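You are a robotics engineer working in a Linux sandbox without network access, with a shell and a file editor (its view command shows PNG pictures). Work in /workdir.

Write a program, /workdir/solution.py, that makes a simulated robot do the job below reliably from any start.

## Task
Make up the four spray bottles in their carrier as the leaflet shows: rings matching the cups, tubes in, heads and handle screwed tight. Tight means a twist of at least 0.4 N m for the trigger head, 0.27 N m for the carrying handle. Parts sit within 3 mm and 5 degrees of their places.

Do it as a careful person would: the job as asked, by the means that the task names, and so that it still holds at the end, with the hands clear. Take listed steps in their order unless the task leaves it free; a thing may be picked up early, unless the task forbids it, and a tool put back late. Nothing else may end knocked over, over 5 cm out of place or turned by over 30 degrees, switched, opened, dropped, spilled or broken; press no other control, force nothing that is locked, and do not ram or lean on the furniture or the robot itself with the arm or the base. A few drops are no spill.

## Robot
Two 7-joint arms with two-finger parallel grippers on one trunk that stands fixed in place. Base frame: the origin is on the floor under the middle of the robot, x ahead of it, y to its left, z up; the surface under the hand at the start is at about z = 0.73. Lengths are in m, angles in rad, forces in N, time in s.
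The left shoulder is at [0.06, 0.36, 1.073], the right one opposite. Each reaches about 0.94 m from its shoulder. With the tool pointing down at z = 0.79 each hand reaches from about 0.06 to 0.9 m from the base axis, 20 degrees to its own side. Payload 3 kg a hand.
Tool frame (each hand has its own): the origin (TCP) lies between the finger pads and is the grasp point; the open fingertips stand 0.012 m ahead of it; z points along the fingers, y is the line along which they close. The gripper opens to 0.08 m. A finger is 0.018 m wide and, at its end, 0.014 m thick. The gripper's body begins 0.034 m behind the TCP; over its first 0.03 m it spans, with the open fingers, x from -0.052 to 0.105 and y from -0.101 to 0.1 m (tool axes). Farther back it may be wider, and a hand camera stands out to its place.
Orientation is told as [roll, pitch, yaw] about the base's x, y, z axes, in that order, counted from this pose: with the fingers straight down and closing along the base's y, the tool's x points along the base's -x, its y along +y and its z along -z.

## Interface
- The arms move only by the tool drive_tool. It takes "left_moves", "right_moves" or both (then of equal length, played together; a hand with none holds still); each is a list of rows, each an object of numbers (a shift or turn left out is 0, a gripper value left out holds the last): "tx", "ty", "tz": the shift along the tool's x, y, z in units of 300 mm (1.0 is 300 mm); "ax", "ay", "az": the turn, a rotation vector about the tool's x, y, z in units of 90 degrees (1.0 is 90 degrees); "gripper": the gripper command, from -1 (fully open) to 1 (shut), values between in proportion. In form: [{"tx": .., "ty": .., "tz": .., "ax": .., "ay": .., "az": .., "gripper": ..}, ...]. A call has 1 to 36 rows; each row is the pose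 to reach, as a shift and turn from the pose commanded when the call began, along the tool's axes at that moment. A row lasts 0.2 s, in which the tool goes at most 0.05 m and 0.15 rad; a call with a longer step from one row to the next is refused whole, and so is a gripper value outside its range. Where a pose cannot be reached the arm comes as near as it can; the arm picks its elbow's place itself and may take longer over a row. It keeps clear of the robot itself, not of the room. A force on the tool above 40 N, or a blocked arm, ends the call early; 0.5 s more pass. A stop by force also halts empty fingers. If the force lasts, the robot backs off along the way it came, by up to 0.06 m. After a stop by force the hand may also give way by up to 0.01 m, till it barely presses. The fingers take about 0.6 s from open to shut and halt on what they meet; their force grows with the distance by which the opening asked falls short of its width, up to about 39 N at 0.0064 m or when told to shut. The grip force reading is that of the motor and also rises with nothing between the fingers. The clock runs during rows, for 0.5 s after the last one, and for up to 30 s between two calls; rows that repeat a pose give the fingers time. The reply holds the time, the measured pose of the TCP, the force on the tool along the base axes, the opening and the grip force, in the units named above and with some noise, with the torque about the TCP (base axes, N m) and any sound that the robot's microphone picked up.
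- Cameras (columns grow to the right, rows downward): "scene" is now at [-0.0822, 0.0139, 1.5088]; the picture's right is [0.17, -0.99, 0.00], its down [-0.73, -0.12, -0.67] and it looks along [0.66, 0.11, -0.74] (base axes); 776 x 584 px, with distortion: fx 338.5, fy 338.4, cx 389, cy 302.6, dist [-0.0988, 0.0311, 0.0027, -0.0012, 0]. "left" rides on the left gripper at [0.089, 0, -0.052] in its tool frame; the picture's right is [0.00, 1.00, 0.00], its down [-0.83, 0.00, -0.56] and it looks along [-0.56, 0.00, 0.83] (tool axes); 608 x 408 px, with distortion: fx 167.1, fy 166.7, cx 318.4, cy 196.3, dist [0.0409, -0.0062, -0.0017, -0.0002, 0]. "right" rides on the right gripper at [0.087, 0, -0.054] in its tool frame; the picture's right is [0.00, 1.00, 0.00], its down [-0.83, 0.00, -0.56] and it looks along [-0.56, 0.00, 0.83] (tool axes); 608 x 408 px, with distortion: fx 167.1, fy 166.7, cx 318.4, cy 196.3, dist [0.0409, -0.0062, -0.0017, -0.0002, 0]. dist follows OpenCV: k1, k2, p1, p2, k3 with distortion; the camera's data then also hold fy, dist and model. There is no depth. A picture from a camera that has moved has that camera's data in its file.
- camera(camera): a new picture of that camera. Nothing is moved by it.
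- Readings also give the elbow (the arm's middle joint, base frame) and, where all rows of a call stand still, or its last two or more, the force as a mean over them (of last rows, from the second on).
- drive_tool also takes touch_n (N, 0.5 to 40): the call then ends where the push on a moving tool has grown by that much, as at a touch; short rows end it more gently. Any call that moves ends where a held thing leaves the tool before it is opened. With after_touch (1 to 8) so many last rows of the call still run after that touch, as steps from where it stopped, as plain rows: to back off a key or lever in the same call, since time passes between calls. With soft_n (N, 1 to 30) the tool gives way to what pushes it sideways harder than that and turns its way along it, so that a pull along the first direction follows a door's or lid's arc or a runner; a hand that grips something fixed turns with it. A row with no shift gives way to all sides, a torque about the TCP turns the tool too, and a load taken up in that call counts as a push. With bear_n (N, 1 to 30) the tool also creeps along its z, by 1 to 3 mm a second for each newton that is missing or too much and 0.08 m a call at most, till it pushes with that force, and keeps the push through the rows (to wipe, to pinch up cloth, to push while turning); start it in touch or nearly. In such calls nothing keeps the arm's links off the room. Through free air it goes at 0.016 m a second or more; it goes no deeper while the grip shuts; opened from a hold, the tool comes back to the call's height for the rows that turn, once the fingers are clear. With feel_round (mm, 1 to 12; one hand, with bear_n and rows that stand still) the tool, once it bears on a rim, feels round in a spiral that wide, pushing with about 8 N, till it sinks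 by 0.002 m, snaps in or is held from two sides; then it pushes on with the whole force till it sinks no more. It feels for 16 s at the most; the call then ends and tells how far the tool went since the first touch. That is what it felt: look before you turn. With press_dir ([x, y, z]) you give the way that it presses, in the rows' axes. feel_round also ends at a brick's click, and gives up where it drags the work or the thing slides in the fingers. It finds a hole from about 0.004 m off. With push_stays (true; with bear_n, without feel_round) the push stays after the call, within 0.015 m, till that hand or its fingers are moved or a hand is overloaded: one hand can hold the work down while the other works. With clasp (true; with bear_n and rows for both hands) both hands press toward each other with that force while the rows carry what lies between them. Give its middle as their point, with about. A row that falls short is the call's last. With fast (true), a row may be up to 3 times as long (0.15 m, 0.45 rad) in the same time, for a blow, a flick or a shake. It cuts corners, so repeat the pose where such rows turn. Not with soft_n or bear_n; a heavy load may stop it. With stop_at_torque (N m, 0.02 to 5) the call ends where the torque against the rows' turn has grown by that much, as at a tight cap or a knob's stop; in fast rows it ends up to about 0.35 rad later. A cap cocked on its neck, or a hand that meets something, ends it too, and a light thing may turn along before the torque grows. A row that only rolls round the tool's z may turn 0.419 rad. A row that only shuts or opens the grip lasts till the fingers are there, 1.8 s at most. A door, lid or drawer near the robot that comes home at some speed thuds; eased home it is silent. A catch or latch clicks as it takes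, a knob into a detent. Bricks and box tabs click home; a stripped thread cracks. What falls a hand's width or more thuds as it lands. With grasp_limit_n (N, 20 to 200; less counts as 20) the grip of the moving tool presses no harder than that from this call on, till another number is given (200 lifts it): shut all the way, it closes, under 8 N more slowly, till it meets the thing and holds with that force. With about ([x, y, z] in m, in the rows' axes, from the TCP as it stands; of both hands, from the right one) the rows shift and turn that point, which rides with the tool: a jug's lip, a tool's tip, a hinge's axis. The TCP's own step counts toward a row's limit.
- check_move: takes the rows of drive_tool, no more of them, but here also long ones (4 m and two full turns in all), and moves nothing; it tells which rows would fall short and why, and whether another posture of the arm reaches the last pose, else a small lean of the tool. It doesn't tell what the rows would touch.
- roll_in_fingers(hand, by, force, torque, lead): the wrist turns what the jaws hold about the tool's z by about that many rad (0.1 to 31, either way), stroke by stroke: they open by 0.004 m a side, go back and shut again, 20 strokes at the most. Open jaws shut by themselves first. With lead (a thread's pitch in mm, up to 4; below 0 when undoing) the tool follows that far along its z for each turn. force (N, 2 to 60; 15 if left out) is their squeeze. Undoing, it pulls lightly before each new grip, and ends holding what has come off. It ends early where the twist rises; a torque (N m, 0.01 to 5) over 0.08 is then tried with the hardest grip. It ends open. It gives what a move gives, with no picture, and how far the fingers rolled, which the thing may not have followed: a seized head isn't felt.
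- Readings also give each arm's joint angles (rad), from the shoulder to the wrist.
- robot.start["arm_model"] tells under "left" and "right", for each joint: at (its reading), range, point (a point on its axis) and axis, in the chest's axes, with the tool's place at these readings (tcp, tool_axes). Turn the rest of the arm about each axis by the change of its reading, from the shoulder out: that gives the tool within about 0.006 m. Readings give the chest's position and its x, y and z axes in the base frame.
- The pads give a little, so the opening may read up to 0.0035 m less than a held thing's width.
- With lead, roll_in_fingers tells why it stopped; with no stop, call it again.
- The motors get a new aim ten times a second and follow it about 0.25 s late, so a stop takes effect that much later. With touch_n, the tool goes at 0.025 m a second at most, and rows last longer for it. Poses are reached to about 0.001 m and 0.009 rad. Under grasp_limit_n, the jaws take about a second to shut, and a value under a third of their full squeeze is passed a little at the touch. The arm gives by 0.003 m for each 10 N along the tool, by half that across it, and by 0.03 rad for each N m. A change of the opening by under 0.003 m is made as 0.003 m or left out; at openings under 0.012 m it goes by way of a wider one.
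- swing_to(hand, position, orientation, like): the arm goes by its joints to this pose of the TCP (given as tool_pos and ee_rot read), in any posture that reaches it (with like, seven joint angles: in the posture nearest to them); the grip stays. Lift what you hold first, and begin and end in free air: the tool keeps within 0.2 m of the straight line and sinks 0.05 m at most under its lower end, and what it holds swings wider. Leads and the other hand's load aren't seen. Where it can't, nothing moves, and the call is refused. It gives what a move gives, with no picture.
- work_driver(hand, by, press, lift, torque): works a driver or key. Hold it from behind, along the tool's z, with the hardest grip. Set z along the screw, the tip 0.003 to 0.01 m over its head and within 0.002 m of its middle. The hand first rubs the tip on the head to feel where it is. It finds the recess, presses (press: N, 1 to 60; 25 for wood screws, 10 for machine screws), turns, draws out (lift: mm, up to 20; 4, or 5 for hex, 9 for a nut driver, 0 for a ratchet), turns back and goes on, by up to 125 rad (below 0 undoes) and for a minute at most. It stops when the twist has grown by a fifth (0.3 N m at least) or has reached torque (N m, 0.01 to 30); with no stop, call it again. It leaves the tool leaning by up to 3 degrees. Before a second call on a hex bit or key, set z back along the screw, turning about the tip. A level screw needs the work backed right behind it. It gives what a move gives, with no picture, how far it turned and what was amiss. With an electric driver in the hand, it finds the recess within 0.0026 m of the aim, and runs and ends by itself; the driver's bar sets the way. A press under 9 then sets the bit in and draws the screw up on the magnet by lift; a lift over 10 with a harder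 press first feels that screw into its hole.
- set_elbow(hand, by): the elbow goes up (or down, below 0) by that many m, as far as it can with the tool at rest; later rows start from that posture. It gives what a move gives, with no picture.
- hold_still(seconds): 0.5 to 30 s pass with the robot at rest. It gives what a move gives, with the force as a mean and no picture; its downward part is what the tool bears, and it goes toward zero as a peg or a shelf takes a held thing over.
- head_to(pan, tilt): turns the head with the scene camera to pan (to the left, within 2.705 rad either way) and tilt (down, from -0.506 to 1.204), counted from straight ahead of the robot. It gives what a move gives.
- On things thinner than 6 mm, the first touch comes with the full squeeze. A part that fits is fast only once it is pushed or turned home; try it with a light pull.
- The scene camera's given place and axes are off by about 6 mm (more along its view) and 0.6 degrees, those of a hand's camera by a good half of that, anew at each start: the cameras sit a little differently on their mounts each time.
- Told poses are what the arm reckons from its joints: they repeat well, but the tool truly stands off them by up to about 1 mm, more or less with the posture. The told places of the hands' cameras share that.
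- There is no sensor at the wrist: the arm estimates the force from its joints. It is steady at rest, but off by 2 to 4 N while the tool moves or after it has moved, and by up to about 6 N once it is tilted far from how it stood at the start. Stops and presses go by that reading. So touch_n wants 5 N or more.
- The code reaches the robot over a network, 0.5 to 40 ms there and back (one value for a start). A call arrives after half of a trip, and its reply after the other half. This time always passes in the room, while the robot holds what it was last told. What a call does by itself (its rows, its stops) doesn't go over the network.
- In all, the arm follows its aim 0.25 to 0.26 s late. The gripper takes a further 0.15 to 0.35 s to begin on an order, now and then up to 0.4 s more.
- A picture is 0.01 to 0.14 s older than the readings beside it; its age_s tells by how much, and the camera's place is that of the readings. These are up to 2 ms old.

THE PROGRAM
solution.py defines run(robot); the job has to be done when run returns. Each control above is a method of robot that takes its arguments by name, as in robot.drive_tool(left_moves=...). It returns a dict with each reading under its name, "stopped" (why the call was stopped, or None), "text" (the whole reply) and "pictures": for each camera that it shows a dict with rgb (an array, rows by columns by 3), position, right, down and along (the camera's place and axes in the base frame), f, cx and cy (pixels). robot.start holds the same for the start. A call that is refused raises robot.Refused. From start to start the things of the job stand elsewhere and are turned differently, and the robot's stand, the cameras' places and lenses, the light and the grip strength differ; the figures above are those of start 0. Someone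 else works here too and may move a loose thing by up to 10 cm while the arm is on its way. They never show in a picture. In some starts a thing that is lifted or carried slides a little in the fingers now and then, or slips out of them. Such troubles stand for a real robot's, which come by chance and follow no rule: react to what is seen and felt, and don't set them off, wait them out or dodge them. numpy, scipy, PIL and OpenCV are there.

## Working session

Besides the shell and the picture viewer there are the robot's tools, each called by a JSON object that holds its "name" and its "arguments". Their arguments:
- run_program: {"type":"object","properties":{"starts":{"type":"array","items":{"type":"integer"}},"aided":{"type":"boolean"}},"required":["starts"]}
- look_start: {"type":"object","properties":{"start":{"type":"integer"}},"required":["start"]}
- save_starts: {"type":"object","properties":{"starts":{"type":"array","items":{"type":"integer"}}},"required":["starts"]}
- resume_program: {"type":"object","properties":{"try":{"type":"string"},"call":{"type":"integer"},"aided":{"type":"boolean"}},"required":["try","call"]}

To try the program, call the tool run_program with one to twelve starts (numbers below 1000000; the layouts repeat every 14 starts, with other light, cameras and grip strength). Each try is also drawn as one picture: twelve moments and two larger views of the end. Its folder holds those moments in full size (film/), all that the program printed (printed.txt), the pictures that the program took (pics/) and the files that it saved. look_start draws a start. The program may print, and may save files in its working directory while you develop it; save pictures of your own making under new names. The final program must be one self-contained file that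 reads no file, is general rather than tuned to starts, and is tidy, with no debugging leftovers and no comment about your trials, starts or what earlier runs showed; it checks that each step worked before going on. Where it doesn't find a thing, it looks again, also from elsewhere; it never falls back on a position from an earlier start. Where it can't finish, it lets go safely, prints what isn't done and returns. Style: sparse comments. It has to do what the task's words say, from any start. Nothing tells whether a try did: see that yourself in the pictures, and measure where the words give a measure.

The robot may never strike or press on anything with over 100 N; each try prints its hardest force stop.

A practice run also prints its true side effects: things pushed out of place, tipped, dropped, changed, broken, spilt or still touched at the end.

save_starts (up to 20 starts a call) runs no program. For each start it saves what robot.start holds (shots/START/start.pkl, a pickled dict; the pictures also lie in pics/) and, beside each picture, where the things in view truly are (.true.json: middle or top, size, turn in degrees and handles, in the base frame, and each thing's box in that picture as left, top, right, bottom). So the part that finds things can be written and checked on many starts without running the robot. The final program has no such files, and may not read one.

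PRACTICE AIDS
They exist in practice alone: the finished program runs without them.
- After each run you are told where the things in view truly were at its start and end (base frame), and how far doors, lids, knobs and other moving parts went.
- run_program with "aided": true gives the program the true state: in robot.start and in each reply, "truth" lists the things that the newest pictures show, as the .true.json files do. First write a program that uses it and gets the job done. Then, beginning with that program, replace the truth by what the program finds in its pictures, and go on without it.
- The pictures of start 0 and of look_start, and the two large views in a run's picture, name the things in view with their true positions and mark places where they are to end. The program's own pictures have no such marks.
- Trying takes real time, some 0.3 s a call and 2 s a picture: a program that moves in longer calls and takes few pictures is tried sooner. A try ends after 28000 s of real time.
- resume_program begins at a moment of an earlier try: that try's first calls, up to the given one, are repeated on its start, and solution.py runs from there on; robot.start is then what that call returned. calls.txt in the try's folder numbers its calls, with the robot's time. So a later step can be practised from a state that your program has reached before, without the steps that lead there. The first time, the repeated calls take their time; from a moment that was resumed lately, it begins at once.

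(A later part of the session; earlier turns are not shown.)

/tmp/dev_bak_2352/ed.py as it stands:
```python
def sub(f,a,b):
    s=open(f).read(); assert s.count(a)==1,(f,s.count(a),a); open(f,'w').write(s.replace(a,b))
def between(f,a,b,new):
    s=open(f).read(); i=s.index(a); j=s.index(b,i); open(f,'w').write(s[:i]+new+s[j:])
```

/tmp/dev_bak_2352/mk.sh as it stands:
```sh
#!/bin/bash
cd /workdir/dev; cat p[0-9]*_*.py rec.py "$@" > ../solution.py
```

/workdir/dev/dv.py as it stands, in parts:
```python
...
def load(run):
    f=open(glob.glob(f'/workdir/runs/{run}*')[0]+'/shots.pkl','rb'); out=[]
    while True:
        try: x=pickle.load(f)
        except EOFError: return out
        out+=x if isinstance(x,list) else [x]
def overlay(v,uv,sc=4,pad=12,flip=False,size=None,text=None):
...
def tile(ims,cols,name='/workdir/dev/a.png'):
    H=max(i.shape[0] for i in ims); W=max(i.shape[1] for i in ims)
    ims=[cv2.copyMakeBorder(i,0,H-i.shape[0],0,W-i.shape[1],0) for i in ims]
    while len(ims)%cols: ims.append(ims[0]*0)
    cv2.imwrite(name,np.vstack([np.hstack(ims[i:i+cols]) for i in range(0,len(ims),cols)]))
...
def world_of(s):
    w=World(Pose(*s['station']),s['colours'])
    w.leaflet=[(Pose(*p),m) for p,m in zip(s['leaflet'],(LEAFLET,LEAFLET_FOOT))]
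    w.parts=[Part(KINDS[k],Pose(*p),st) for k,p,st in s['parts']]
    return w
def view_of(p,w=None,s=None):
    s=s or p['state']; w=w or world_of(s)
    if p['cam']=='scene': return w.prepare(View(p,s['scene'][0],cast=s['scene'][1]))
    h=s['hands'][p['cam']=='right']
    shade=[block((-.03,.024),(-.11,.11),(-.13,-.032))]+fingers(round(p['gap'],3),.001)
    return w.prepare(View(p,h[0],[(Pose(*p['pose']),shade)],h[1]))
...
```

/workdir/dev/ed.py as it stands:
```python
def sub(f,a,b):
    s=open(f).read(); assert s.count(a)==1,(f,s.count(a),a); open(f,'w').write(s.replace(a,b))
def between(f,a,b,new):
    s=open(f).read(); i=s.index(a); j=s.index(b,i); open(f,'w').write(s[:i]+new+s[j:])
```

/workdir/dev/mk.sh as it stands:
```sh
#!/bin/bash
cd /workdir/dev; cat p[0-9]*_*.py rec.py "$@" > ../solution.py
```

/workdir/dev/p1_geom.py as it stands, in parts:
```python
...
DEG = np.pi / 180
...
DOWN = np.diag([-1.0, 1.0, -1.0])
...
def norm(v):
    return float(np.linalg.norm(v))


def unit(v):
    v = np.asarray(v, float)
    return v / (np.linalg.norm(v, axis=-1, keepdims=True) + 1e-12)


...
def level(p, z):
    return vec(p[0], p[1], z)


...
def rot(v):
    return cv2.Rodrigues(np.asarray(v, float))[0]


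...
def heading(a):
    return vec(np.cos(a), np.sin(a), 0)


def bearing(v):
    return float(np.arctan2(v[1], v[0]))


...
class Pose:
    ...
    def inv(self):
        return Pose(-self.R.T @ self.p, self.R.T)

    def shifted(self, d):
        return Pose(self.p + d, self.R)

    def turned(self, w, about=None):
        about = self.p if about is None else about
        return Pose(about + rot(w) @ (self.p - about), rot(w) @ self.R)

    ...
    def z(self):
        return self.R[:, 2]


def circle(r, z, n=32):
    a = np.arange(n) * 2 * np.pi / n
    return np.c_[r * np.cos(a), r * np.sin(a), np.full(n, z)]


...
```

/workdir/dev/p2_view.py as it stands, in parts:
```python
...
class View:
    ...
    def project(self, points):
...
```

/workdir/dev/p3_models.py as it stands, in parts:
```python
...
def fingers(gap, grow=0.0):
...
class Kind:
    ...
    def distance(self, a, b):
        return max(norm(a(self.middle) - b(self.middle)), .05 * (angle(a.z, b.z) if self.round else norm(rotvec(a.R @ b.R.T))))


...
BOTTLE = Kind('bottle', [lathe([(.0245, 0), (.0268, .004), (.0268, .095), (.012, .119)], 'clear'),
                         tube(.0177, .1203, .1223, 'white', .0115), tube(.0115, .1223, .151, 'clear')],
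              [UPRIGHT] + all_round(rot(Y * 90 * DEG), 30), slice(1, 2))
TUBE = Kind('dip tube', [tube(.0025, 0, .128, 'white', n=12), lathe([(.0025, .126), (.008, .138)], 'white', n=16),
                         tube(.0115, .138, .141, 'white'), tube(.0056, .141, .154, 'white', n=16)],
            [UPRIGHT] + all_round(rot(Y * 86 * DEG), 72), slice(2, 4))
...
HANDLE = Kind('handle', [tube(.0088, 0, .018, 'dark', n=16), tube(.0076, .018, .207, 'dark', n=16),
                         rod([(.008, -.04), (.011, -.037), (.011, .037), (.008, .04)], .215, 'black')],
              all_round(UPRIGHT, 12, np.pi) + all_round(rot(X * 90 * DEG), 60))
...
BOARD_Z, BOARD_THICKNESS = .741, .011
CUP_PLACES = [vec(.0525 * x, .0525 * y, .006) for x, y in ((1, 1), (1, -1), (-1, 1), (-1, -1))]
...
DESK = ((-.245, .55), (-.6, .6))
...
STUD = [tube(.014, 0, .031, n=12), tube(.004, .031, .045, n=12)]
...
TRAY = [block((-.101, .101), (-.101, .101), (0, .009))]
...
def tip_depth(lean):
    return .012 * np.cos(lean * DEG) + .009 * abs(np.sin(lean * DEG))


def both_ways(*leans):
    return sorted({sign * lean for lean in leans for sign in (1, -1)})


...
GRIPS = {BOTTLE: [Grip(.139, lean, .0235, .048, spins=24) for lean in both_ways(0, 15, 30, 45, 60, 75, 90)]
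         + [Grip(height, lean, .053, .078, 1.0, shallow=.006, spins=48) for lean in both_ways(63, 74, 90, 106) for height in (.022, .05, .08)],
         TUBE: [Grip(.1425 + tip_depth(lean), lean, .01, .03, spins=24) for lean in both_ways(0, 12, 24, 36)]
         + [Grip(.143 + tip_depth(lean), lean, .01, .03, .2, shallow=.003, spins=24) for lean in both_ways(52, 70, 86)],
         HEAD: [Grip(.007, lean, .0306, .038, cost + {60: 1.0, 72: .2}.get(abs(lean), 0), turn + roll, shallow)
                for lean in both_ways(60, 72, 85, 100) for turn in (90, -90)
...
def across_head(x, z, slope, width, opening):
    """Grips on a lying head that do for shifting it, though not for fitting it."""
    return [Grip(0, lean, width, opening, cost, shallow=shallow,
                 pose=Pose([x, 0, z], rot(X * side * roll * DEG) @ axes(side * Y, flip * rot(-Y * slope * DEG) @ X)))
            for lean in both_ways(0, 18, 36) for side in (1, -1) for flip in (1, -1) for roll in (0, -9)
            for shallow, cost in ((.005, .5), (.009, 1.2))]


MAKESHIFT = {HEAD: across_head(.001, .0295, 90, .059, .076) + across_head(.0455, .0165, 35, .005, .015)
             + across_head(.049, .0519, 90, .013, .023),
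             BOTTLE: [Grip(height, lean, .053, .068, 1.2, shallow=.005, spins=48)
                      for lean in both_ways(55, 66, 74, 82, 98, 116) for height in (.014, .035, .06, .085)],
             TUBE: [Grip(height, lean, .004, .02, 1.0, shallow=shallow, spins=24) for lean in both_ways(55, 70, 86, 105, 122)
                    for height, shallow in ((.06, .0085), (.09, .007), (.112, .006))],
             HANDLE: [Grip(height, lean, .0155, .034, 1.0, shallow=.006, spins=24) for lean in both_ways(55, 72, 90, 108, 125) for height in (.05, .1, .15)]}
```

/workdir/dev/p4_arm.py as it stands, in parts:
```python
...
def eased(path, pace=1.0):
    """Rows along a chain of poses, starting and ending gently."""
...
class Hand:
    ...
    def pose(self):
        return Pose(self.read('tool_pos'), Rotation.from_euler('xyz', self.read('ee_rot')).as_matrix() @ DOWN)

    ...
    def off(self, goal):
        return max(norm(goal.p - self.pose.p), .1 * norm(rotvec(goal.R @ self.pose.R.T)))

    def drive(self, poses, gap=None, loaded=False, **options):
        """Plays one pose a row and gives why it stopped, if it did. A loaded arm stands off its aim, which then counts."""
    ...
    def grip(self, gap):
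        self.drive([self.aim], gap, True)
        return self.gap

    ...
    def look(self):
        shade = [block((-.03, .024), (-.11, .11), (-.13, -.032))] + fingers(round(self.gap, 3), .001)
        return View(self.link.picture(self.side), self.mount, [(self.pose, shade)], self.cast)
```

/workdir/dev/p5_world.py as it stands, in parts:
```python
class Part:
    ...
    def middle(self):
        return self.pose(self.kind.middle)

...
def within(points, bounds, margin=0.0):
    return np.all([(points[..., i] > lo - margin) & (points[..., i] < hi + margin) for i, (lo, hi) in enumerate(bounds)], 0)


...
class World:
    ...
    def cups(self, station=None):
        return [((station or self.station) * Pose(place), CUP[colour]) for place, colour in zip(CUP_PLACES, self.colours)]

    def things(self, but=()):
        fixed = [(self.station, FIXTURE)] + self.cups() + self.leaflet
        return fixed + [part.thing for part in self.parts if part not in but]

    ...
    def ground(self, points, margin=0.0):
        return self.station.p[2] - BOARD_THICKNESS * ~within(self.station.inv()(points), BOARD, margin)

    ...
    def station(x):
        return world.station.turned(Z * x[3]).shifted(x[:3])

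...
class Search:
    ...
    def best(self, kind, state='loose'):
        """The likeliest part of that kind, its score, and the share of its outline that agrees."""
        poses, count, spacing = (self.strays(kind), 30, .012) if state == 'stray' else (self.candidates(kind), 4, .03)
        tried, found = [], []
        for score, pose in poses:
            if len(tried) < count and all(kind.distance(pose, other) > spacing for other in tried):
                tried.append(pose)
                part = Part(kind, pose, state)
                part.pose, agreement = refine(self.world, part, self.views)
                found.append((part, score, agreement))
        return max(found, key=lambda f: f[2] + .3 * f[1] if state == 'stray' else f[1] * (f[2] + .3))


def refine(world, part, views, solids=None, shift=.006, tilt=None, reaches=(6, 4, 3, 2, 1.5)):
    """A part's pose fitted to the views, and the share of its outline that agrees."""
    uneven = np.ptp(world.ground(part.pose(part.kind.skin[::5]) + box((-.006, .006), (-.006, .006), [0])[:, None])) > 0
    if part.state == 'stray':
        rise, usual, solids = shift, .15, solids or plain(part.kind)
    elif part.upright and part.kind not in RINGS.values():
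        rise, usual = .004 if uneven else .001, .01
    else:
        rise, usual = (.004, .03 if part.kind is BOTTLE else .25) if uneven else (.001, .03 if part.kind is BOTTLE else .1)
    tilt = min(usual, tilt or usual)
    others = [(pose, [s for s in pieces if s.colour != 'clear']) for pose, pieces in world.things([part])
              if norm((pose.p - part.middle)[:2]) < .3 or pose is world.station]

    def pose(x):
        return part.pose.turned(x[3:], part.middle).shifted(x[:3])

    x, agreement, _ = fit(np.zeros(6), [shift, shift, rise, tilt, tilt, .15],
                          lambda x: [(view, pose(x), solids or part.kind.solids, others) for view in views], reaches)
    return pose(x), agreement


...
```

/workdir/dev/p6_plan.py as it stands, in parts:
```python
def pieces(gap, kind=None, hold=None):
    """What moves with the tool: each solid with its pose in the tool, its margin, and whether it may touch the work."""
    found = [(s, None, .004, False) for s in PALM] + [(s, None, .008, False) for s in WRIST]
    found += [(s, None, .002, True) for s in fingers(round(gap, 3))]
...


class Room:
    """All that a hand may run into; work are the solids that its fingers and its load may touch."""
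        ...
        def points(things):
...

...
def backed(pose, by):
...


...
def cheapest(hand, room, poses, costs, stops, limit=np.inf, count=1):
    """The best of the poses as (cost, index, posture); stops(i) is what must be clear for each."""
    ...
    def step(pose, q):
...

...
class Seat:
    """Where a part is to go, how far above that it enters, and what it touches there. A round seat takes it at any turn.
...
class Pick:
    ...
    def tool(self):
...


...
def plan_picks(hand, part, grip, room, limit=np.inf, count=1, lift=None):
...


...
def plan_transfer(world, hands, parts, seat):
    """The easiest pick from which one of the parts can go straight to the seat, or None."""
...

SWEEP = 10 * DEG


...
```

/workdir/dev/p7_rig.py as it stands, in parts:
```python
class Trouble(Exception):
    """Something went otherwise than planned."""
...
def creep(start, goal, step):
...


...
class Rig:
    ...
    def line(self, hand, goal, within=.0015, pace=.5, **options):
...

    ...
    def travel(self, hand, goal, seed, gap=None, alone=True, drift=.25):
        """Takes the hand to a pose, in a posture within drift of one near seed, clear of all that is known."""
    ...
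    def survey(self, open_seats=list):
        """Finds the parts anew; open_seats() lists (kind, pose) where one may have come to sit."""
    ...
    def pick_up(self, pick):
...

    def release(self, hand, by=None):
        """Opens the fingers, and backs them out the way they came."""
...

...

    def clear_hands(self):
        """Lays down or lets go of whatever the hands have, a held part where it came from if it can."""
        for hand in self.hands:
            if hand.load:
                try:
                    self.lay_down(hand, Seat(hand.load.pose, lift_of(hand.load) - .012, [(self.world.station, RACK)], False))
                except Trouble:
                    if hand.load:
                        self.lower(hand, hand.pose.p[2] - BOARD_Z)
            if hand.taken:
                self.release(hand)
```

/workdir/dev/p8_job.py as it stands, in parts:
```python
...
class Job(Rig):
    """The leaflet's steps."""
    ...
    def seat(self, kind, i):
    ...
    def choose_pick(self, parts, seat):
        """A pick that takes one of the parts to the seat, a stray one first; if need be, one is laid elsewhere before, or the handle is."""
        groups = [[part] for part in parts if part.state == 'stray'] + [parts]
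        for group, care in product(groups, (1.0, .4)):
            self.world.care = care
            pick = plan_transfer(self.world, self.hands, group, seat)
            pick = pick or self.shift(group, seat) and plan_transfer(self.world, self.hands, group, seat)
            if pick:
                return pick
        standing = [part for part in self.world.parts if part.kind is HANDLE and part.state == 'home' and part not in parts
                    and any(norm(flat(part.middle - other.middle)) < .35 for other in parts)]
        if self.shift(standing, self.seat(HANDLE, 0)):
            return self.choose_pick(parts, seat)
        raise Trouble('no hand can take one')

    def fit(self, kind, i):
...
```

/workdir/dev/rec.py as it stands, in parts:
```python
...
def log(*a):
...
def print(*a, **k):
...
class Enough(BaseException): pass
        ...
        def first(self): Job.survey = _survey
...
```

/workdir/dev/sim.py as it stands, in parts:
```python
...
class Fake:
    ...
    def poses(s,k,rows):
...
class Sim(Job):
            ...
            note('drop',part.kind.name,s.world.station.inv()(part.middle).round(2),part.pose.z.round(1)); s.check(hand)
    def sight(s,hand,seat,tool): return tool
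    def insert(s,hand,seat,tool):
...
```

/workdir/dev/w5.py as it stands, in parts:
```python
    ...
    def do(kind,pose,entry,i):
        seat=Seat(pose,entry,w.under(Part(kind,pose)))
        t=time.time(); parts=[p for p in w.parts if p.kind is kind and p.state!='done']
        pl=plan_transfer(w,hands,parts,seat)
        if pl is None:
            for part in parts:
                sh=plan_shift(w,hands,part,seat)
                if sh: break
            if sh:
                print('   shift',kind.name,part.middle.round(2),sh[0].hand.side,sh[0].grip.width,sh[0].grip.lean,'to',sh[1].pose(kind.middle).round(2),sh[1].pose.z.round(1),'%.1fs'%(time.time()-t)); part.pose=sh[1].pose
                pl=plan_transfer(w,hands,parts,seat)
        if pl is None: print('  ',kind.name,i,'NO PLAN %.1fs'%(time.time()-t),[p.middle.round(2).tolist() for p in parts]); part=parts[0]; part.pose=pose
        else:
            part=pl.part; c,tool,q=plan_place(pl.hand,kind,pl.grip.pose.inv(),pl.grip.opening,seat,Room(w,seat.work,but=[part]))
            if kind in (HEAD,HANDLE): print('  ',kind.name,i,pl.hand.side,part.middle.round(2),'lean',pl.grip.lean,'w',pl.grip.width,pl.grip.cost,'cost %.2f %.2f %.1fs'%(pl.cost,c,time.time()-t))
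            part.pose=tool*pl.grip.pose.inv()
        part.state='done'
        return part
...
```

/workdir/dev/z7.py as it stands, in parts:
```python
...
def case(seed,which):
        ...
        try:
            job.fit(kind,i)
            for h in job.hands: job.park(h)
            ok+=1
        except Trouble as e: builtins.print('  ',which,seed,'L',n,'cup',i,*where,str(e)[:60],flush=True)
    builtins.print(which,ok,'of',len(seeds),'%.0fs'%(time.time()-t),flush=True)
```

```bash
cd /workdir/dev; cat > e3.py <<'E'
from ed import *
sub('p3_models.py',""" + across_head(.0455, .0165, 35, .005, .015)
             + across_head(.049, .0519, 90, .013, .023),""",""" + across_head(.0455, .0165, 35, .005, .015),""")
E
python3 e3.py; cat > xdrop.py <<'E'
def _work(self):
    w=self.world; rng=np.random.default_rng(int(abs(w.station.p[0])*1e7))
    for n,part in enumerate(sorted([p for p in w.parts if p.kind is TUBE],key=lambda p:-p.pose.p[1])[:3]):
        bottle=w.station*Pose(CUP_PLACES[n]); seat=Seat(bottle.shifted(Z*.012),.139,[(w.station,TRAY+STUD)]+w.cups())
        pick=plan_transfer(w,self.hands,[part],seat); hand=pick.hand
        self.pick_up(pick)
        if n>0:
            goal=Pose(level(seat.pose.p,BOARD_Z+.33),hand.pose.R); rows=eased([hand.pose,hand.pose.shifted(Z*.06),goal],.75)
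            k=rng.integers(2,len(rows)-2); hand.drive(rows[:k]); log('drop at',w.station.inv()(hand.pose.p))
        hand.grip(.016); hand.load=None; self.release(hand)
    self.survey()
    for p in w.parts:
        if p.kind is TUBE: print('tube',p.state,w.station.inv()(p.middle).round(3),p.pose.z.round(2))
    self.look(self.hands[0])
    raise Enough
Job.work=_work
E
./mk.sh xdrop.py
```

```text
(no output)
```

{"name": "run_program", "arguments": {"starts": [0,4,5,9], "aided": true}}

```text
start 0: the program ran to its end; ended at 169 s after 108 calls; force stops 0; side effects: none; picture: runs/026_start0/film.png
truly, at the start (base frame, m): clear bottle middle [0.498, 0.268, 0.816], turned 179.0 degrees; red neck ring middle [0.423, 0.433, 0.747], turned 9.0 degrees; dip tube middle [0.731, -0.143, 0.818], turned -90.0 degrees; clear bottle middle [0.422, 0.209, 0.816], turned 177.0 degrees; blue neck ring middle [0.501, 0.149, 0.747], turned -127.0 degrees; dip tube middle [0.73, -0.197, 0.818], turned -90.0 degrees; clear bottle middle [0.71, 0.24, 0.816], turned -90.0 degrees; yellow neck ring middle [0.449, 0.359, 0.747], turned 85.0 degrees; dip tube middle [0.729, -0.252, 0.818], turned -90.0 degrees; clear bottle middle [0.869, 0.319, 0.756], turned -97.0 degrees; green neck ring middle [0.612, 0.324, 0.747], turned -129.0 degrees; dip tube middle [0.73, -0.308, 0.818], turned -90.0 degrees; trigger head middle [0.44, -0.088, 0.754], turned 53.0 degrees; trigger head middle [0.539, -0.265, 0.754], turned 69.0 degrees; trigger head middle [0.525, -0.088, 0.754], turned 158.0 degrees; trigger head middle [0.426, -0.205, 0.753], turned 106.0 degrees
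truly, at the end (base frame, m): clear bottle middle [0.498, 0.268, 0.816], turned 179.0 degrees; red neck ring middle [0.423, 0.433, 0.747], turned 9.0 degrees; dip tube middle [0.731, -0.143, 0.818], turned -90.0 degrees; clear bottle middle [0.422, 0.209, 0.816], turned 177.0 degrees; blue neck ring middle [0.501, 0.149, 0.747], turned -127.0 degrees; dip tube middle [0.627, 0.003, 0.755], turned -165.0 degrees; clear bottle middle [0.71, 0.24, 0.816], turned -90.0 degrees; yellow neck ring middle [0.449, 0.359, 0.747], turned 85.0 degrees; dip tube middle [0.433, 0.021, 0.745], turned -114.0 degrees; clear bottle middle [0.869, 0.319, 0.756], turned -97.0 degrees; green neck ring middle [0.612, 0.324, 0.747], turned -129.0 degrees; dip tube middle [0.73, -0.307, 0.818], turned -90.0 degrees; trigger head middle [0.44, -0.088, 0.754], turned 53.0 degrees; trigger head middle [0.539, -0.265, 0.754], turned 69.0 degrees; trigger head middle [0.525, -0.088, 0.754], turned 158.0 degrees; trigger head middle [0.426, -0.205, 0.753], turned 106.0 degrees
tube home [ 0.091 -0.199  0.078] [ 0. -0.  1.]
tube home [ 0.09  -0.362  0.077] [ 0. -0.  1.]
tube stray [-0.012 -0.053  0.016] [-0.51  0.86  0.05]
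tube stray [-0.012 -0.053  0.016] [-0.51  0.86  0.06]

start 4: the program ran to its end; ended at 160 s after 107 calls; force stops 0; side effects: none; picture: runs/026_start4/film.png
truly, at the start (base frame, m): clear bottle middle [0.486, 0.31, 0.816], turned -176.0 degrees; red neck ring middle [0.472, 0.21, 0.747], turned -177.0 degrees; dip tube middle [0.731, -0.193, 0.818], turned -90.0 degrees; clear bottle middle [0.583, 0.365, 0.816], turned 179.0 degrees; blue neck ring middle [0.462, 0.061, 0.747], turned 156.0 degrees; dip tube middle [0.73, -0.247, 0.818], turned -90.0 degrees; clear bottle middle [0.678, 0.236, 0.816], turned 32.0 degrees; yellow neck ring middle [0.495, 0.424, 0.747], turned -54.0 degrees; dip tube middle [0.729, -0.301, 0.818], turned -90.0 degrees; clear bottle middle [0.789, 0.362, 0.805], turned -55.0 degrees; green neck ring middle [0.606, 0.462, 0.736], turned -3.0 degrees; dip tube middle [0.73, -0.358, 0.818], turned -90.0 degrees; trigger head middle [0.423, -0.092, 0.752], turned -61.0 degrees; trigger head middle [0.499, -0.306, 0.754], turned -47.0 degrees; trigger head middle [0.602, -0.163, 0.754], turned -62.0 degrees; trigger head middle [0.644, -0.429, 0.75], turned 95.0 degrees
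truly, at the end (base frame, m): clear bottle middle [0.486, 0.31, 0.816], turned -176.0 degrees; red neck ring middle [0.472, 0.21, 0.747], turned -177.0 degrees; dip tube middle [0.731, -0.193, 0.818], turned -90.0 degrees; clear bottle middle [0.583, 0.365, 0.816], turned 179.0 degrees; blue neck ring middle [0.462, 0.061, 0.747], turned 156.0 degrees; dip tube middle [0.731, -0.247, 0.818], turned -94.0 degrees; clear bottle middle [0.678, 0.236, 0.816], turned 32.0 degrees; yellow neck ring middle [0.495, 0.424, 0.747], turned -54.0 degrees; dip tube middle [0.712, -0.175, 0.748], turned -11.0 degrees; clear bottle middle [0.789, 0.362, 0.805], turned -55.0 degrees; green neck ring middle [0.606, 0.462, 0.736], turned -3.0 degrees; dip tube middle [0.73, -0.357, 0.818], turned -90.0 degrees; trigger head middle [0.422, -0.092, 0.752], turned -61.0 degrees; trigger head middle [0.499, -0.306, 0.754], turned -47.0 degrees; trigger head middle [0.602, -0.163, 0.754], turned -62.0 degrees; trigger head middle [0.644, -0.429, 0.75], turned 95.0 degrees
tube home [ 0.089 -0.199  0.078] [ 0.01 -0.    1.  ]
tube home [ 0.089 -0.252  0.078] [ 0. -0.  1.]
tube home [ 0.09  -0.362  0.077] [ 0. -0.  1.]
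tube stray [ 0.072 -0.18   0.008] [0.15 0.99 0.07]

start 5: the program ran to its end; ended at 160 s after 109 calls; force stops 0; side effects: none; picture: runs/026_start5/film.png
truly, at the start (base frame, m): clear bottle middle [0.537, 0.378, 0.816], turned 75.0 degrees; red neck ring middle [0.638, 0.396, 0.747], turned -21.0 degrees; dip tube middle [0.781, -0.193, 0.818], turned -90.0 degrees; clear bottle middle [0.67, 0.259, 0.816], turned 94.0 degrees; blue neck ring middle [0.651, 0.175, 0.747], turned 77.0 degrees; dip tube middle [0.78, -0.247, 0.818], turned -90.0 degrees; clear bottle middle [0.73, 0.174, 0.816], turned -82.0 degrees; yellow neck ring middle [0.532, 0.464, 0.736], turned 97.0 degrees; dip tube middle [0.78, -0.302, 0.818], turned -90.0 degrees; clear bottle middle [0.843, 0.303, 0.805], turned 120.0 degrees; green neck ring middle [0.531, 0.188, 0.747], turned -176.0 degrees; dip tube middle [0.78, -0.358, 0.818], turned -90.0 degrees; trigger head middle [0.603, -0.283, 0.754], turned 31.0 degrees; trigger head middle [0.529, -0.015, 0.754], turned -87.0 degrees; trigger head middle [0.634, -0.383, 0.754], turned -79.0 degrees; trigger head middle [0.464, -0.266, 0.749], turned 123.0 degrees
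truly, at the end (base frame, m): clear bottle middle [0.537, 0.378, 0.816], turned 75.0 degrees; red neck ring middle [0.638, 0.396, 0.747], turned -21.0 degrees; dip tube middle [0.78, -0.191, 0.818], turned -90.0 degrees; clear bottle middle [0.67, 0.259, 0.816], turned 94.0 degrees; blue neck ring middle [0.651, 0.175, 0.747], turned 77.0 degrees; dip tube middle [0.734, -0.268, 0.748], turned 178.0 degrees; clear bottle middle [0.73, 0.174, 0.816], turned -82.0 degrees; yellow neck ring middle [0.532, 0.464, 0.736], turned 97.0 degrees; dip tube middle [0.781, -0.301, 0.818], turned -56.0 degrees; clear bottle middle [0.843, 0.303, 0.805], turned 120.0 degrees; green neck ring middle [0.531, 0.188, 0.747], turned -176.0 degrees; dip tube middle [0.78, -0.357, 0.818], turned -90.0 degrees; trigger head middle [0.603, -0.282, 0.754], turned 31.0 degrees; trigger head middle [0.529, -0.015, 0.754], turned -87.0 degrees; trigger head middle [0.634, -0.383, 0.754], turned -79.0 degrees; trigger head middle [0.464, -0.266, 0.749], turned 122.0 degrees
tube home [ 0.09  -0.196  0.077] [0. 0. 1.]
tube home [ 0.092 -0.305  0.077] [0.   0.01 1.  ]
tube home [ 0.09  -0.363  0.077] [-0. -0.  1.]
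tube stray [ 0.043 -0.273  0.009] [-0.03 -1.    0.04]

start 9: the program ran to its end; ended at 166 s after 107 calls; force stops 0; side effects: none; picture: runs/026_start9/film.png
truly, at the start (base frame, m): clear bottle middle [0.539, 0.312, 0.816], turned -77.0 degrees; red neck ring middle [0.552, 0.053, 0.747], turned 102.0 degrees; dip tube middle [0.681, -0.293, 0.818], turned -90.0 degrees; clear bottle middle [0.413, 0.136, 0.816], turned 113.0 degrees; blue neck ring middle [0.431, -0.01, 0.747], turned -112.0 degrees; dip tube middle [0.68, -0.347, 0.818], turned -90.0 degrees; clear bottle middle [0.681, 0.364, 0.805], turned -116.0 degrees; yellow neck ring middle [0.361, 0.295, 0.744], turned 25.0 degrees; dip tube middle [0.679, -0.401, 0.818], turned -90.0 degrees; clear bottle middle [0.684, 0.198, 0.816], turned 134.0 degrees; green neck ring middle [0.392, -0.087, 0.747], turned -21.0 degrees; dip tube middle [0.681, -0.458, 0.818], turned -90.0 degrees; trigger head middle [0.581, -0.248, 0.754], turned 11.0 degrees; trigger head middle [0.551, -0.345, 0.757], turned -167.0 degrees; trigger head middle [0.406, -0.495, 0.754], turned 116.0 degrees; trigger head middle [0.435, -0.299, 0.757], turned 127.0 degrees
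truly, at the end (base frame, m): clear bottle middle [0.539, 0.312, 0.816], turned -77.0 degrees; red neck ring middle [0.552, 0.053, 0.747], turned 102.0 degrees; dip tube middle [0.681, -0.293, 0.818], turned -90.0 degrees; clear bottle middle [0.413, 0.136, 0.816], turned 113.0 degrees; blue neck ring middle [0.431, -0.01, 0.747], turned -112.0 degrees; dip tube middle [0.624, -0.209, 0.752], turned 16.0 degrees; clear bottle middle [0.681, 0.364, 0.805], turned -116.0 degrees; yellow neck ring middle [0.361, 0.295, 0.744], turned 25.0 degrees; dip tube middle [0.555, -0.18, 0.762], turned -44.0 degrees; clear bottle middle [0.684, 0.198, 0.816], turned 134.0 degrees; green neck ring middle [0.392, -0.087, 0.747], turned -21.0 degrees; dip tube middle [0.68, -0.457, 0.818], turned -90.0 degrees; trigger head middle [0.577, -0.245, 0.754], turned 12.0 degrees; trigger head middle [0.551, -0.345, 0.757], turned -167.0 degrees; trigger head middle [0.406, -0.495, 0.754], turned 116.0 degrees; trigger head middle [0.435, -0.299, 0.757], turned 127.0 degrees
tube home [ 0.089 -0.199  0.079] [ 0.01 -0.01  1.  ]
tube home [ 0.09  -0.362  0.078] [0. 0. 1.]
tube stray [-0.035 -0.085  0.023] [-0.76 -0.63 -0.16]
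tube stray [-0.035 -0.085  0.023] [-0.76 -0.63 -0.16]
```

```bash
cd /workdir/dev; for r in 0 4 5 9; do grep "found dip" ../runs/026_start$r/log.txt | cut -c1-140; done; cat > z9.py <<'E'
from dv import *
ims=[]
for r in (0,4,5,9):
    S=load(f'026_start{r}'); s=S[-1]['state']; w=world_of(s)
    k=[k for k,p in enumerate(S) if p['cam']=='scene'][2]
    t=[p for p in w.parts if p.kind is TUBE and p.state!='home'][0]
    for p in S[k-3:k-1]:
        v=view_of(p,w,s); ims.append(overlay(v,v.project(t.pose(np.r_[[Z*0],circle(.0115,.14,6)])),pad=50,size=330,flip=True))
tile(ims,4)
E
python3 z9.py
```

```text
[107 p24 t142] found dip tube loose [0.8841 0.3379 0.7381] [ 0.9814 -0.1864  0.0462] 0.7486 0.102
[107 p24 t142] found dip tube stray [0.627  0.0016 0.757 ] [-0.5099  0.8585  0.0544] 0.9152 0.9783
[107 p24 t142] found dip tube stray [0.627  0.0016 0.7571] [-0.5091  0.8589  0.055 ] 0.9105 0.9866
[106 p24 t140] found dip tube loose [0.7917 0.3787 0.807 ] [ 0.0007 -0.0013  1.    ] 0.5814 0.1083
[106 p24 t140] found dip tube stray [ 0.7114 -0.175   0.7493] [0.147  0.9865 0.0721] 0.9281 0.7482
[108 p24 t140] found dip tube loose [ 0.6194 -0.3643  0.7482] [-0.226   0.964   0.1405] 0.5046 0.1734
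[108 p24 t140] found dip tube stray [ 0.7341 -0.2682  0.7505] [-0.0318 -0.9988  0.0365] 0.8817 0.8502
[106 p24 t139] found dip tube loose [0.5558 0.3157 0.8181] [0.0003 0.0009 1.    ] 0.6048 0.1235
[106 p24 t139] found dip tube stray [ 0.5553 -0.1788  0.7645] [-0.7589 -0.6315 -0.159 ] 0.9009 0.8405
[106 p24 t139] found dip tube stray [ 0.5551 -0.179   0.7643] [-0.758  -0.6318 -0.1624] 0.9052 0.8549
```

View /workdir/dev/a.png

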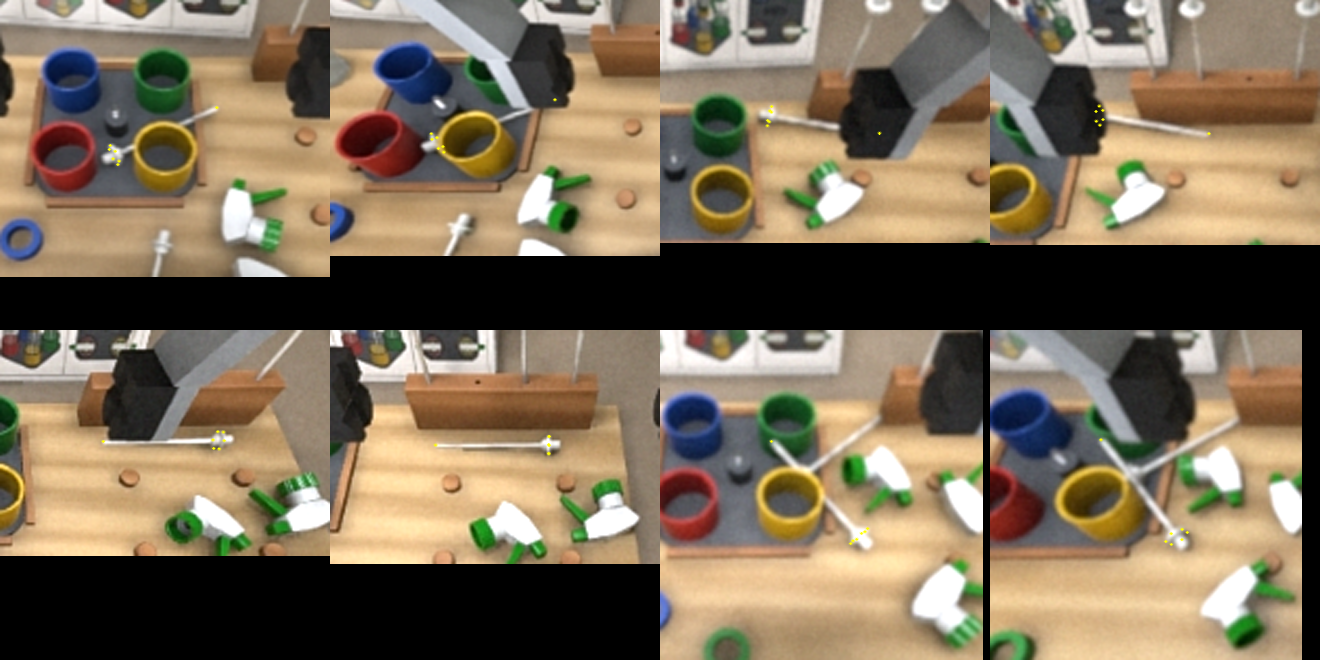

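```bash
cd /workdir/dev; cat > e3.py <<'E'
from ed import *
sub('p6_plan.py',"SWEEP = 10 * DEG\n",'''def plan_strokes(hands, room, part, way, length):
    """Strokes of the fingertips that shove a part along way, each as (cost, hand, gap, first pose, posture)."""
    skin, found = part.pose(part.kind.skin[::2]), []
    floor = room.world.ground(part.middle + np.linspace(-.04, length, 8)[:, None] * way).max() + .002
    for yaws, gap in (((0, 180), .04 * (np.ptp(skin @ np.cross(way, Z)) > .1)), ((90, 270), 0.0)):
        def touches(pose):
            return min(finger.distance(pose.inv()(skin)).min() for finger in fingers(gap)) < .004

        tools = [Pose(level(part.middle, floor + tip_depth(lean)), rot(Z * (bearing(way) + yaw * DEG)) @ rot(Y * lean * DEG) @ DOWN)
                 for yaw in yaws for lean in both_ways(0, 20, 40)]
        starts = [list(takewhile(lambda pose: not touches(pose), (tool.shifted(-way * s) for s in np.arange(.2, 0, -.004))))[-1] for tool in tools]

        def stops(i):
            return [(pose, pieces(gap)) for pose in [backed(starts[i], s) for s in (.025, .05)]
                    + [starts[i].shifted(way * s) for s in np.arange(0, length + .01, .02)]]

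        found += [(cost, hand, gap, starts[i], q) for hand in hands for cost, i, q in cheapest(hand, room, starts, list(map(tilt, starts)), stops)]
    return found


def plan_push(world, hands, part):
    """A stroke that shoves a lying part to where it can be taken, as (hand, gap, first pose, posture, shift), or None."""
    skin, room = part.pose(part.kind.skin[::3]), Room(world, but=[part])
    near = [(pose.inv(), s) for pose, solids in world.things([part]) for s in solids if norm(pose(s.middle) - part.middle) < s.radius + .3]

    def depth(points):
        return max([0, (world.ground(points) - points[:, 2]).max()] + [-s.distance(back(points)).min() for back, s in near])

    for length in (.06, .11, .16):
        plans = []
        for way in (heading(bearing(part.pose.z) + turn) for turn in np.arange(0, 360, 30) * DEG):
            moved = Part(part.kind, part.pose.shifted(way * length))
            if (depth(np.vstack([skin + way * s for s in np.arange(.01, length + .005, .01)])) > depth(skin) + .009
                    or not within(world.station.inv()(moved.pose(part.kind.skin)), DESK, -.02).all()):
                continue
            there, strokes = Room(world, [moved.thing], [part]), plan_strokes(hands, room, part, way, length)
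            picks = strokes and [pick.cost for hand in hands for grip in GRIPS[part.kind] for pick in plan_picks(hand, moved, grip, there)]
            plans += [(cost + min(picks), *stroke, way * length) for cost, *stroke in strokes if picks]
        if plans:
            return min(plans, key=lambda plan: plan[0])[1:]


SWEEP = 10 * DEG
''')
sub('p7_rig.py',"    def clear_hands(self):",'''    def push(self, hand, gap, start, q, shift):
        """Sets the fingertips down and draws them along, as far as they go easily."""
        self.travel(hand, backed(start, .05), q, gap)
        hand.grip(gap)
        hand.shunned.append(start)
        if not hand.line(start, .001, .12, touch_n=6) or hand.off(start) < .003:
            hand.drive(creep(hand.pose, hand.pose.shifted(shift + .004 * unit(shift)), .005), touch_n=10)
        self.line(hand, backed(hand.pose, .05), .005, .3)

    def clear_hands(self):''')
sub('p8_job.py',"        standing = [part for part","""        for part in parts:
            plan = part.kind is not BOTTLE and part.middle[2] < BOARD_Z + .04 and plan_push(self.world, self.hands, part)
            if plan:
                log('push', part.kind.name, plan[0].side, plan[1], plan[2].p, plan[2].z, plan[4])
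                self.push(*plan)
                raise Trouble('it had to be pushed clear first')
        standing = [part for part""")
sub('p8_job.py',"if need be, one is laid elsewhere before, or the handle is.","if need be, it or the handle is moved first.")
sub('p3_models.py',"for height, shallow in ((.06, .0085), (.09, .007), (.112, .006))]","for height, shallow in ((.025, .01), (.06, .0085), (.09, .007), (.112, .006))]")
between('p5_world.py',"        tried, found = [], []\n","def refine(",'''        known, tried, found = [part.pose for part in self.world.parts if part.kind is kind], [], []
        for score, pose in poses:
            if len(tried) < count and all(kind.distance(pose, other) > spacing for other in tried + known):
                tried.append(pose)
                part = Part(kind, pose, state)
                part.pose, agreement = refine(self.world, part, self.views)
                found.append((part, score, agreement * all(kind.distance(part.pose, other) > .008 for other in known)))
        return max(found, key=lambda f: f[2] + .3 * f[1] if state == 'stray' else f[1] * (f[2] + .3))


''')
sub('sim.py',"    def sight(s,","""    def push(s,hand,gap,start,q,shift):
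        super().push(hand,gap,start,q,shift); part=min([p for p in s.world.parts if p.state in ('loose','stray')],key=lambda p:norm(p.middle-start.p)); part.pose=part.pose.shifted(shift); s.pushes=getattr(s,'pushes',0)+1
    def sight(s,""")
sub('z7.py',"            job.fit(kind,i)\n","""            try: job.fit(kind,i)
            except Trouble as e:
                if 'pushed' not in str(e): raise
                shifts+=1; job.fit(kind,i)
""")
sub('z7.py',"'%.0fs'%","'pushes',shifts,'%.0fs'%")
E
python3 e3.py; (python3 z7.py g "range(14)" > s2.txt 2>&1 &); timeout 550 python3 z7.py t "range(14)"; cat s2.txt
```

```text
   t 0 L 12 cup 2 [ 0.   -0.13] [1.  0.1] no hand can take one
   t 1 L 6 cup 2 [ 0.05 -0.28] [0. 1.] no hand can take one
   t 2 L 11 cup 1 [ 0.04 -0.14] [-1.  -0.1] no hand can take one
   t 3 L 11 cup 0 [ 0.15 -0.31] [-0.2 -1. ] no hand can take one
   t 4 L 10 cup 3 [ 0.04 -0.19] [-0.5 -0.9] no hand can take one
   t 7 L 13 cup 2 [ 0.03 -0.16] [0.8 0.6] no hand can take one
   t 8 L 10 cup 1 [ 0.04 -0.14] [-0.9  0.3] no hand can take one
   t 9 L 5 cup 3 [ 0.03 -0.15] [0.9 0.5] no hand can take one
   t 12 L 8 cup 1 [ 0.03 -0.25] [-0.1  1. ] no hand can take one
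t 5 of 14 pushes 2 163s
   g 4 L 10 cup 0 [-0.02  0.19] [-1.  -0.2] no hand can take one
   g 12 L 8 cup 0 [-0.    0.21] [ 1.  -0.2] no hand can take one
g 12 of 14 pushes 2 119s
```

```bash
cd /workdir/dev; cat > z8.py <<'E'
from z7 import *
for seed in eval(sys.argv[2]):
    job,kind,i,part,n=case(seed,sys.argv[1]); world=job.world; world.care=.4; hands=job.hands
    builtins.print('L',n,'cup',i,world.station.inv()(part.middle).round(3),part.pose.z.round(1))
    skin, room = part.pose(part.kind.skin[::3]), Room(world, but=[part])
    near = [(pose.inv(), s) for pose, solids in world.things([part]) for s in solids if norm(pose(s.middle) - part.middle) < s.radius + .3]
    def depth(points):
        return max([0, (world.ground(points) - points[:, 2]).max()] + [-s.distance(back(points)).min() for back, s in near])
    for length in (.06, .11, .16):
        out=''
        for way in (heading(bearing(part.pose.z) + turn) for turn in np.arange(0, 360, 30) * DEG):
            moved = Part(part.kind, part.pose.shifted(way * length))
            if (depth(np.vstack([skin + way * s for s in np.arange(.01, length + .005, .01)])) > depth(skin) + .009
                    or not within(world.station.inv()(moved.pose(part.kind.skin)), DESK, -.02).all()): out+='  .  '; continue
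            there, strokes = Room(world, [moved.thing], [part]), plan_strokes(hands, room, part, way, length)
            picks = [pick.cost for hand in hands for grip in GRIPS[part.kind] for pick in plan_picks(hand, moved, grip, there)]
            out+=' s%dp%d'%(len(strokes),min(9,len(picks)))
        builtins.print('   ',length,out)
E
(python3 z8.py t "(0,1,3)" > s2.txt &); python3 z8.py t "(4,7,12)"; sleep 5; cat s2.txt
```

```text
L 10 cup 3 [ 0.037 -0.194  0.008] [-0.5 -0.9  0.1]
    0.06  s0p0 s0p0 s0p0  .    .   s0p0 s1p0 s0p0 s0p0 s0p3 s0p3 s0p0
    0.11  s0p0 s0p0  .    .    .    .   s0p0 s0p0 s0p6 s0p5 s0p0 s0p0
    0.16  s0p0 s0p3  .    .    .    .   s0p0 s0p0 s0p0 s0p0 s0p5 s0p0
L 13 cup 2 [ 0.035 -0.161  0.008] [0.8 0.6 0.1]
    0.06  s0p0 s0p0 s0p0  .   s0p0 s0p0 s0p0 s0p0  .    .    .   s0p0
    0.11  s0p0 s0p0  .    .   s0p0 s0p0 s0p0 s0p0  .    .    .   s0p0
    0.16  s0p0 s0p0  .    .    .   s0p0 s0p0 s0p0  .    .    .   s0p0
L 8 cup 1 [ 0.028 -0.252  0.008] [-0.1  1.   0.1]
    0.06  s1p0 s0p1 s0p0 s0p0 s0p0 s1p0 s0p0 s0p0  .    .   s0p1 s2p0
    0.11  s1p0 s0p0 s0p0 s0p0 s0p0 s1p0 s0p0  .    .    .    .   s1p0
    0.16  s1p0  .   s0p0 s0p5 s0p0 s0p5 s0p0  .    .    .    .    .  
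L 12 cup 2 [ 0.002 -0.129  0.008] [1.  0.1 0.1]
    0.06  s1p0 s0p0 s0p0  .    .   s0p0 s0p0 s0p0 s0p0 s0p0 s0p0 s0p1
    0.11  s1p0 s0p0 s0p0  .    .   s0p0 s0p0 s0p0 s0p0  .    .   s0p0
    0.16  s0p0 s0p0 s0p0  .    .    .    .   s0p0 s0p2  .    .   s0p0
L 6 cup 2 [ 0.049 -0.275  0.008] [0.  1.  0.1]
    0.06  s0p1 s0p1 s0p0 s0p0 s0p0 s0p0 s0p0  .    .    .    .   s0p1
    0.11  s0p0 s0p0 s0p1 s0p3 s0p7 s0p0 s0p0  .    .    .    .    .  
    0.16   .    .   s0p0 s0p4 s0p7 s0p0 s0p0  .    .    .    .    .  
L 11 cup 0 [ 0.149 -0.311 -0.003] [-0.2 -1.   0.1]
    0.06  s0p0 s0p4 s0p2 s0p0 s0p0 s0p0 s0p0  .    .    .    .    .  
    0.11  s0p1 s0p1 s0p0 s0p0 s0p0 s0p0 s0p0  .    .    .    .    .  
    0.16  s0p0 s0p0 s0p0 s0p0 s0p0 s0p0 s0p0  .    .    .    .    .  
```

```bash
cd /workdir/dev; cat > e3.py <<'E'
from ed import *
between('p6_plan.py',"def plan_strokes","SWEEP = 10",'''def shoves(part, size):
    """Ways to move a lying part, as the point to push and the steps: straight on, or round the other end if it is long."""
    for turn in np.arange(0, 360, 30) * DEG:
        yield part.middle, [Pose(heading(bearing(part.pose.z) + turn) * s) for s in np.arange(0, .045 * size + .02, .015)]
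    ends = part.pose([.01 * Z, (2 * part.kind.middle[2] - .02) * Z])
    for (point, pivot), side in product(permutations(ends) if part.kind in (TUBE, HANDLE) else (), (1, -1)):
        yield point, [Pose().turned(Z * side * a, pivot) for a in np.arange(0, .45 * size + .1, .1)]


def plan_strokes(hands, room, part, point, steps):
    """Where shut fingertips can be set down behind the point and go along with the steps, each as (cost, hand, pose, posture)."""
    skin, way = part.pose(part.kind.skin[::2]), unit(steps[1](point) - point)
    floor = room.world.ground(np.array([step(point - back * way) for step in steps for back in (0, .03)])).max() + .002

    def behind(tool):
        return list(takewhile(lambda pose: min(finger.distance(pose.inv()(skin)).min() for finger in fingers(0.0)) > .003,
                              (tool.shifted(-way * s) for s in np.arange(.2, 0, -.004))))[-1]

    def stops(i):
        return [(pose, pieces(0.0)) for pose in [step * starts[i] for step in steps] + [backed(starts[i], s) for s in (.025, .05)]]

    starts = [behind(Pose(level(point, floor + tip_depth(lean)), rot(Z * (bearing(way) + yaw * DEG)) @ rot(Y * lean * DEG) @ DOWN))
              for yaw in range(0, 360, 45) for lean in both_ways(0, 20, 40)]
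    return [(cost, hand, starts[i], q) for hand in hands for cost, i, q in cheapest(hand, room, starts, list(map(tilt, starts)), stops)]


def plan_push(world, hands, part):
    """A stroke that shoves a lying part to where it can be taken, as (hand, poses, first posture), or None."""
    kind, skin, room = part.kind, part.pose(part.kind.skin[::3]), Room(world, but=[part])
    near = [(pose.inv(), s) for pose, solids in world.things([part]) for s in solids if norm(pose(s.middle) - part.middle) < s.radius + .3]

    def depth(points):
        return max([0, (world.ground(points) - points[:, 2]).max()] + [-s.distance(back(points)).min() for back, s in near])

    for size in (1, 2, 3):
        plans = []
        for point, steps in shoves(part, size):
            moved = Part(kind, steps[-1] * part.pose)
            if depth(np.vstack([step(skin) for step in steps])) < depth(skin) + .009 and within(world.station.inv()(steps[-1](skin)), DESK, -.02).all():
                there, strokes = Room(world, [moved.thing], [part]), plan_strokes(hands, room, part, point, steps)
                pick = strokes and next((pick for grip in GRIPS[kind] + MAKESHIFT.get(kind, []) for hand in hands
                                         for pick in plan_picks(hand, moved, grip, there)), None)
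                plans += [(cost + pick.cost, hand, [step * start for step in steps], q) for cost, hand, start, q in strokes if pick]
        if plans:
            return min(plans, key=lambda plan: plan[0])[1:]


''')
between('p7_rig.py',"    def push(","    def clear_hands",'''    def push(self, hand, poses, q):
        """Sets the shut fingertips down and draws them along, as far as they go easily."""
        self.travel(hand, backed(poses[0], .05), q, 0.0)
        hand.shunned.append(poses[0])
        if not hand.line(poses[0], .001, .12, touch_n=6) or hand.off(poses[0]) < .003:
            hand.drive(eased(poses, .12), touch_n=10)
        self.line(hand, backed(hand.pose, .05), .005, .3)

''')
sub('p8_job.py',"plan[0].side, plan[1], plan[2].p, plan[2].z, plan[4])","plan[0].side, plan[1][0].p, plan[1][0].z, plan[1][-1].p)")
between('sim.py',"    def push(","    def sight(s,",'''    def push(s,hand,poses,q):
        super().push(hand,poses,q); part=min([p for p in s.world.parts if p.state in ('loose','stray')],key=lambda p:np.linalg.norm(p.pose(p.kind.skin)-poses[0].p,axis=1).min()); part.pose=poses[-1]*poses[0].inv()*part.pose
''')
E
python3 e3.py; (python3 z7.py g "(1,4,10,12)" > s2.txt 2>&1; python3 z7.py t "(8,9,12)" >> s2.txt 2>&1 &) & timeout 550 python3 z7.py t "(0,1,2,3,4,7)"; sleep 30; cat s2.txt
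```

```text
   t 0 L 12 cup 2 [ 0.   -0.13] [1.  0.1] no hand can take one
   t 1 L 6 cup 2 [ 0.05 -0.28] [0. 1.] no hand can take one
   t 2 L 11 cup 1 [ 0.04 -0.14] [-1.  -0.1] it had to be pushed clear first
   t 3 L 11 cup 0 [ 0.15 -0.31] [-0.2 -1. ] no hand can take one
   t 7 L 13 cup 2 [ 0.03 -0.16] [0.8 0.6] no hand can take one
t 1 of 6 pushes 2 112s
   g 1 L 6 cup 0 [0.01 0.15] [-1.  0.] it had to be pushed clear first
   g 4 L 10 cup 0 [-0.02  0.19] [-1.  -0.2] it had to be pushed clear first
```

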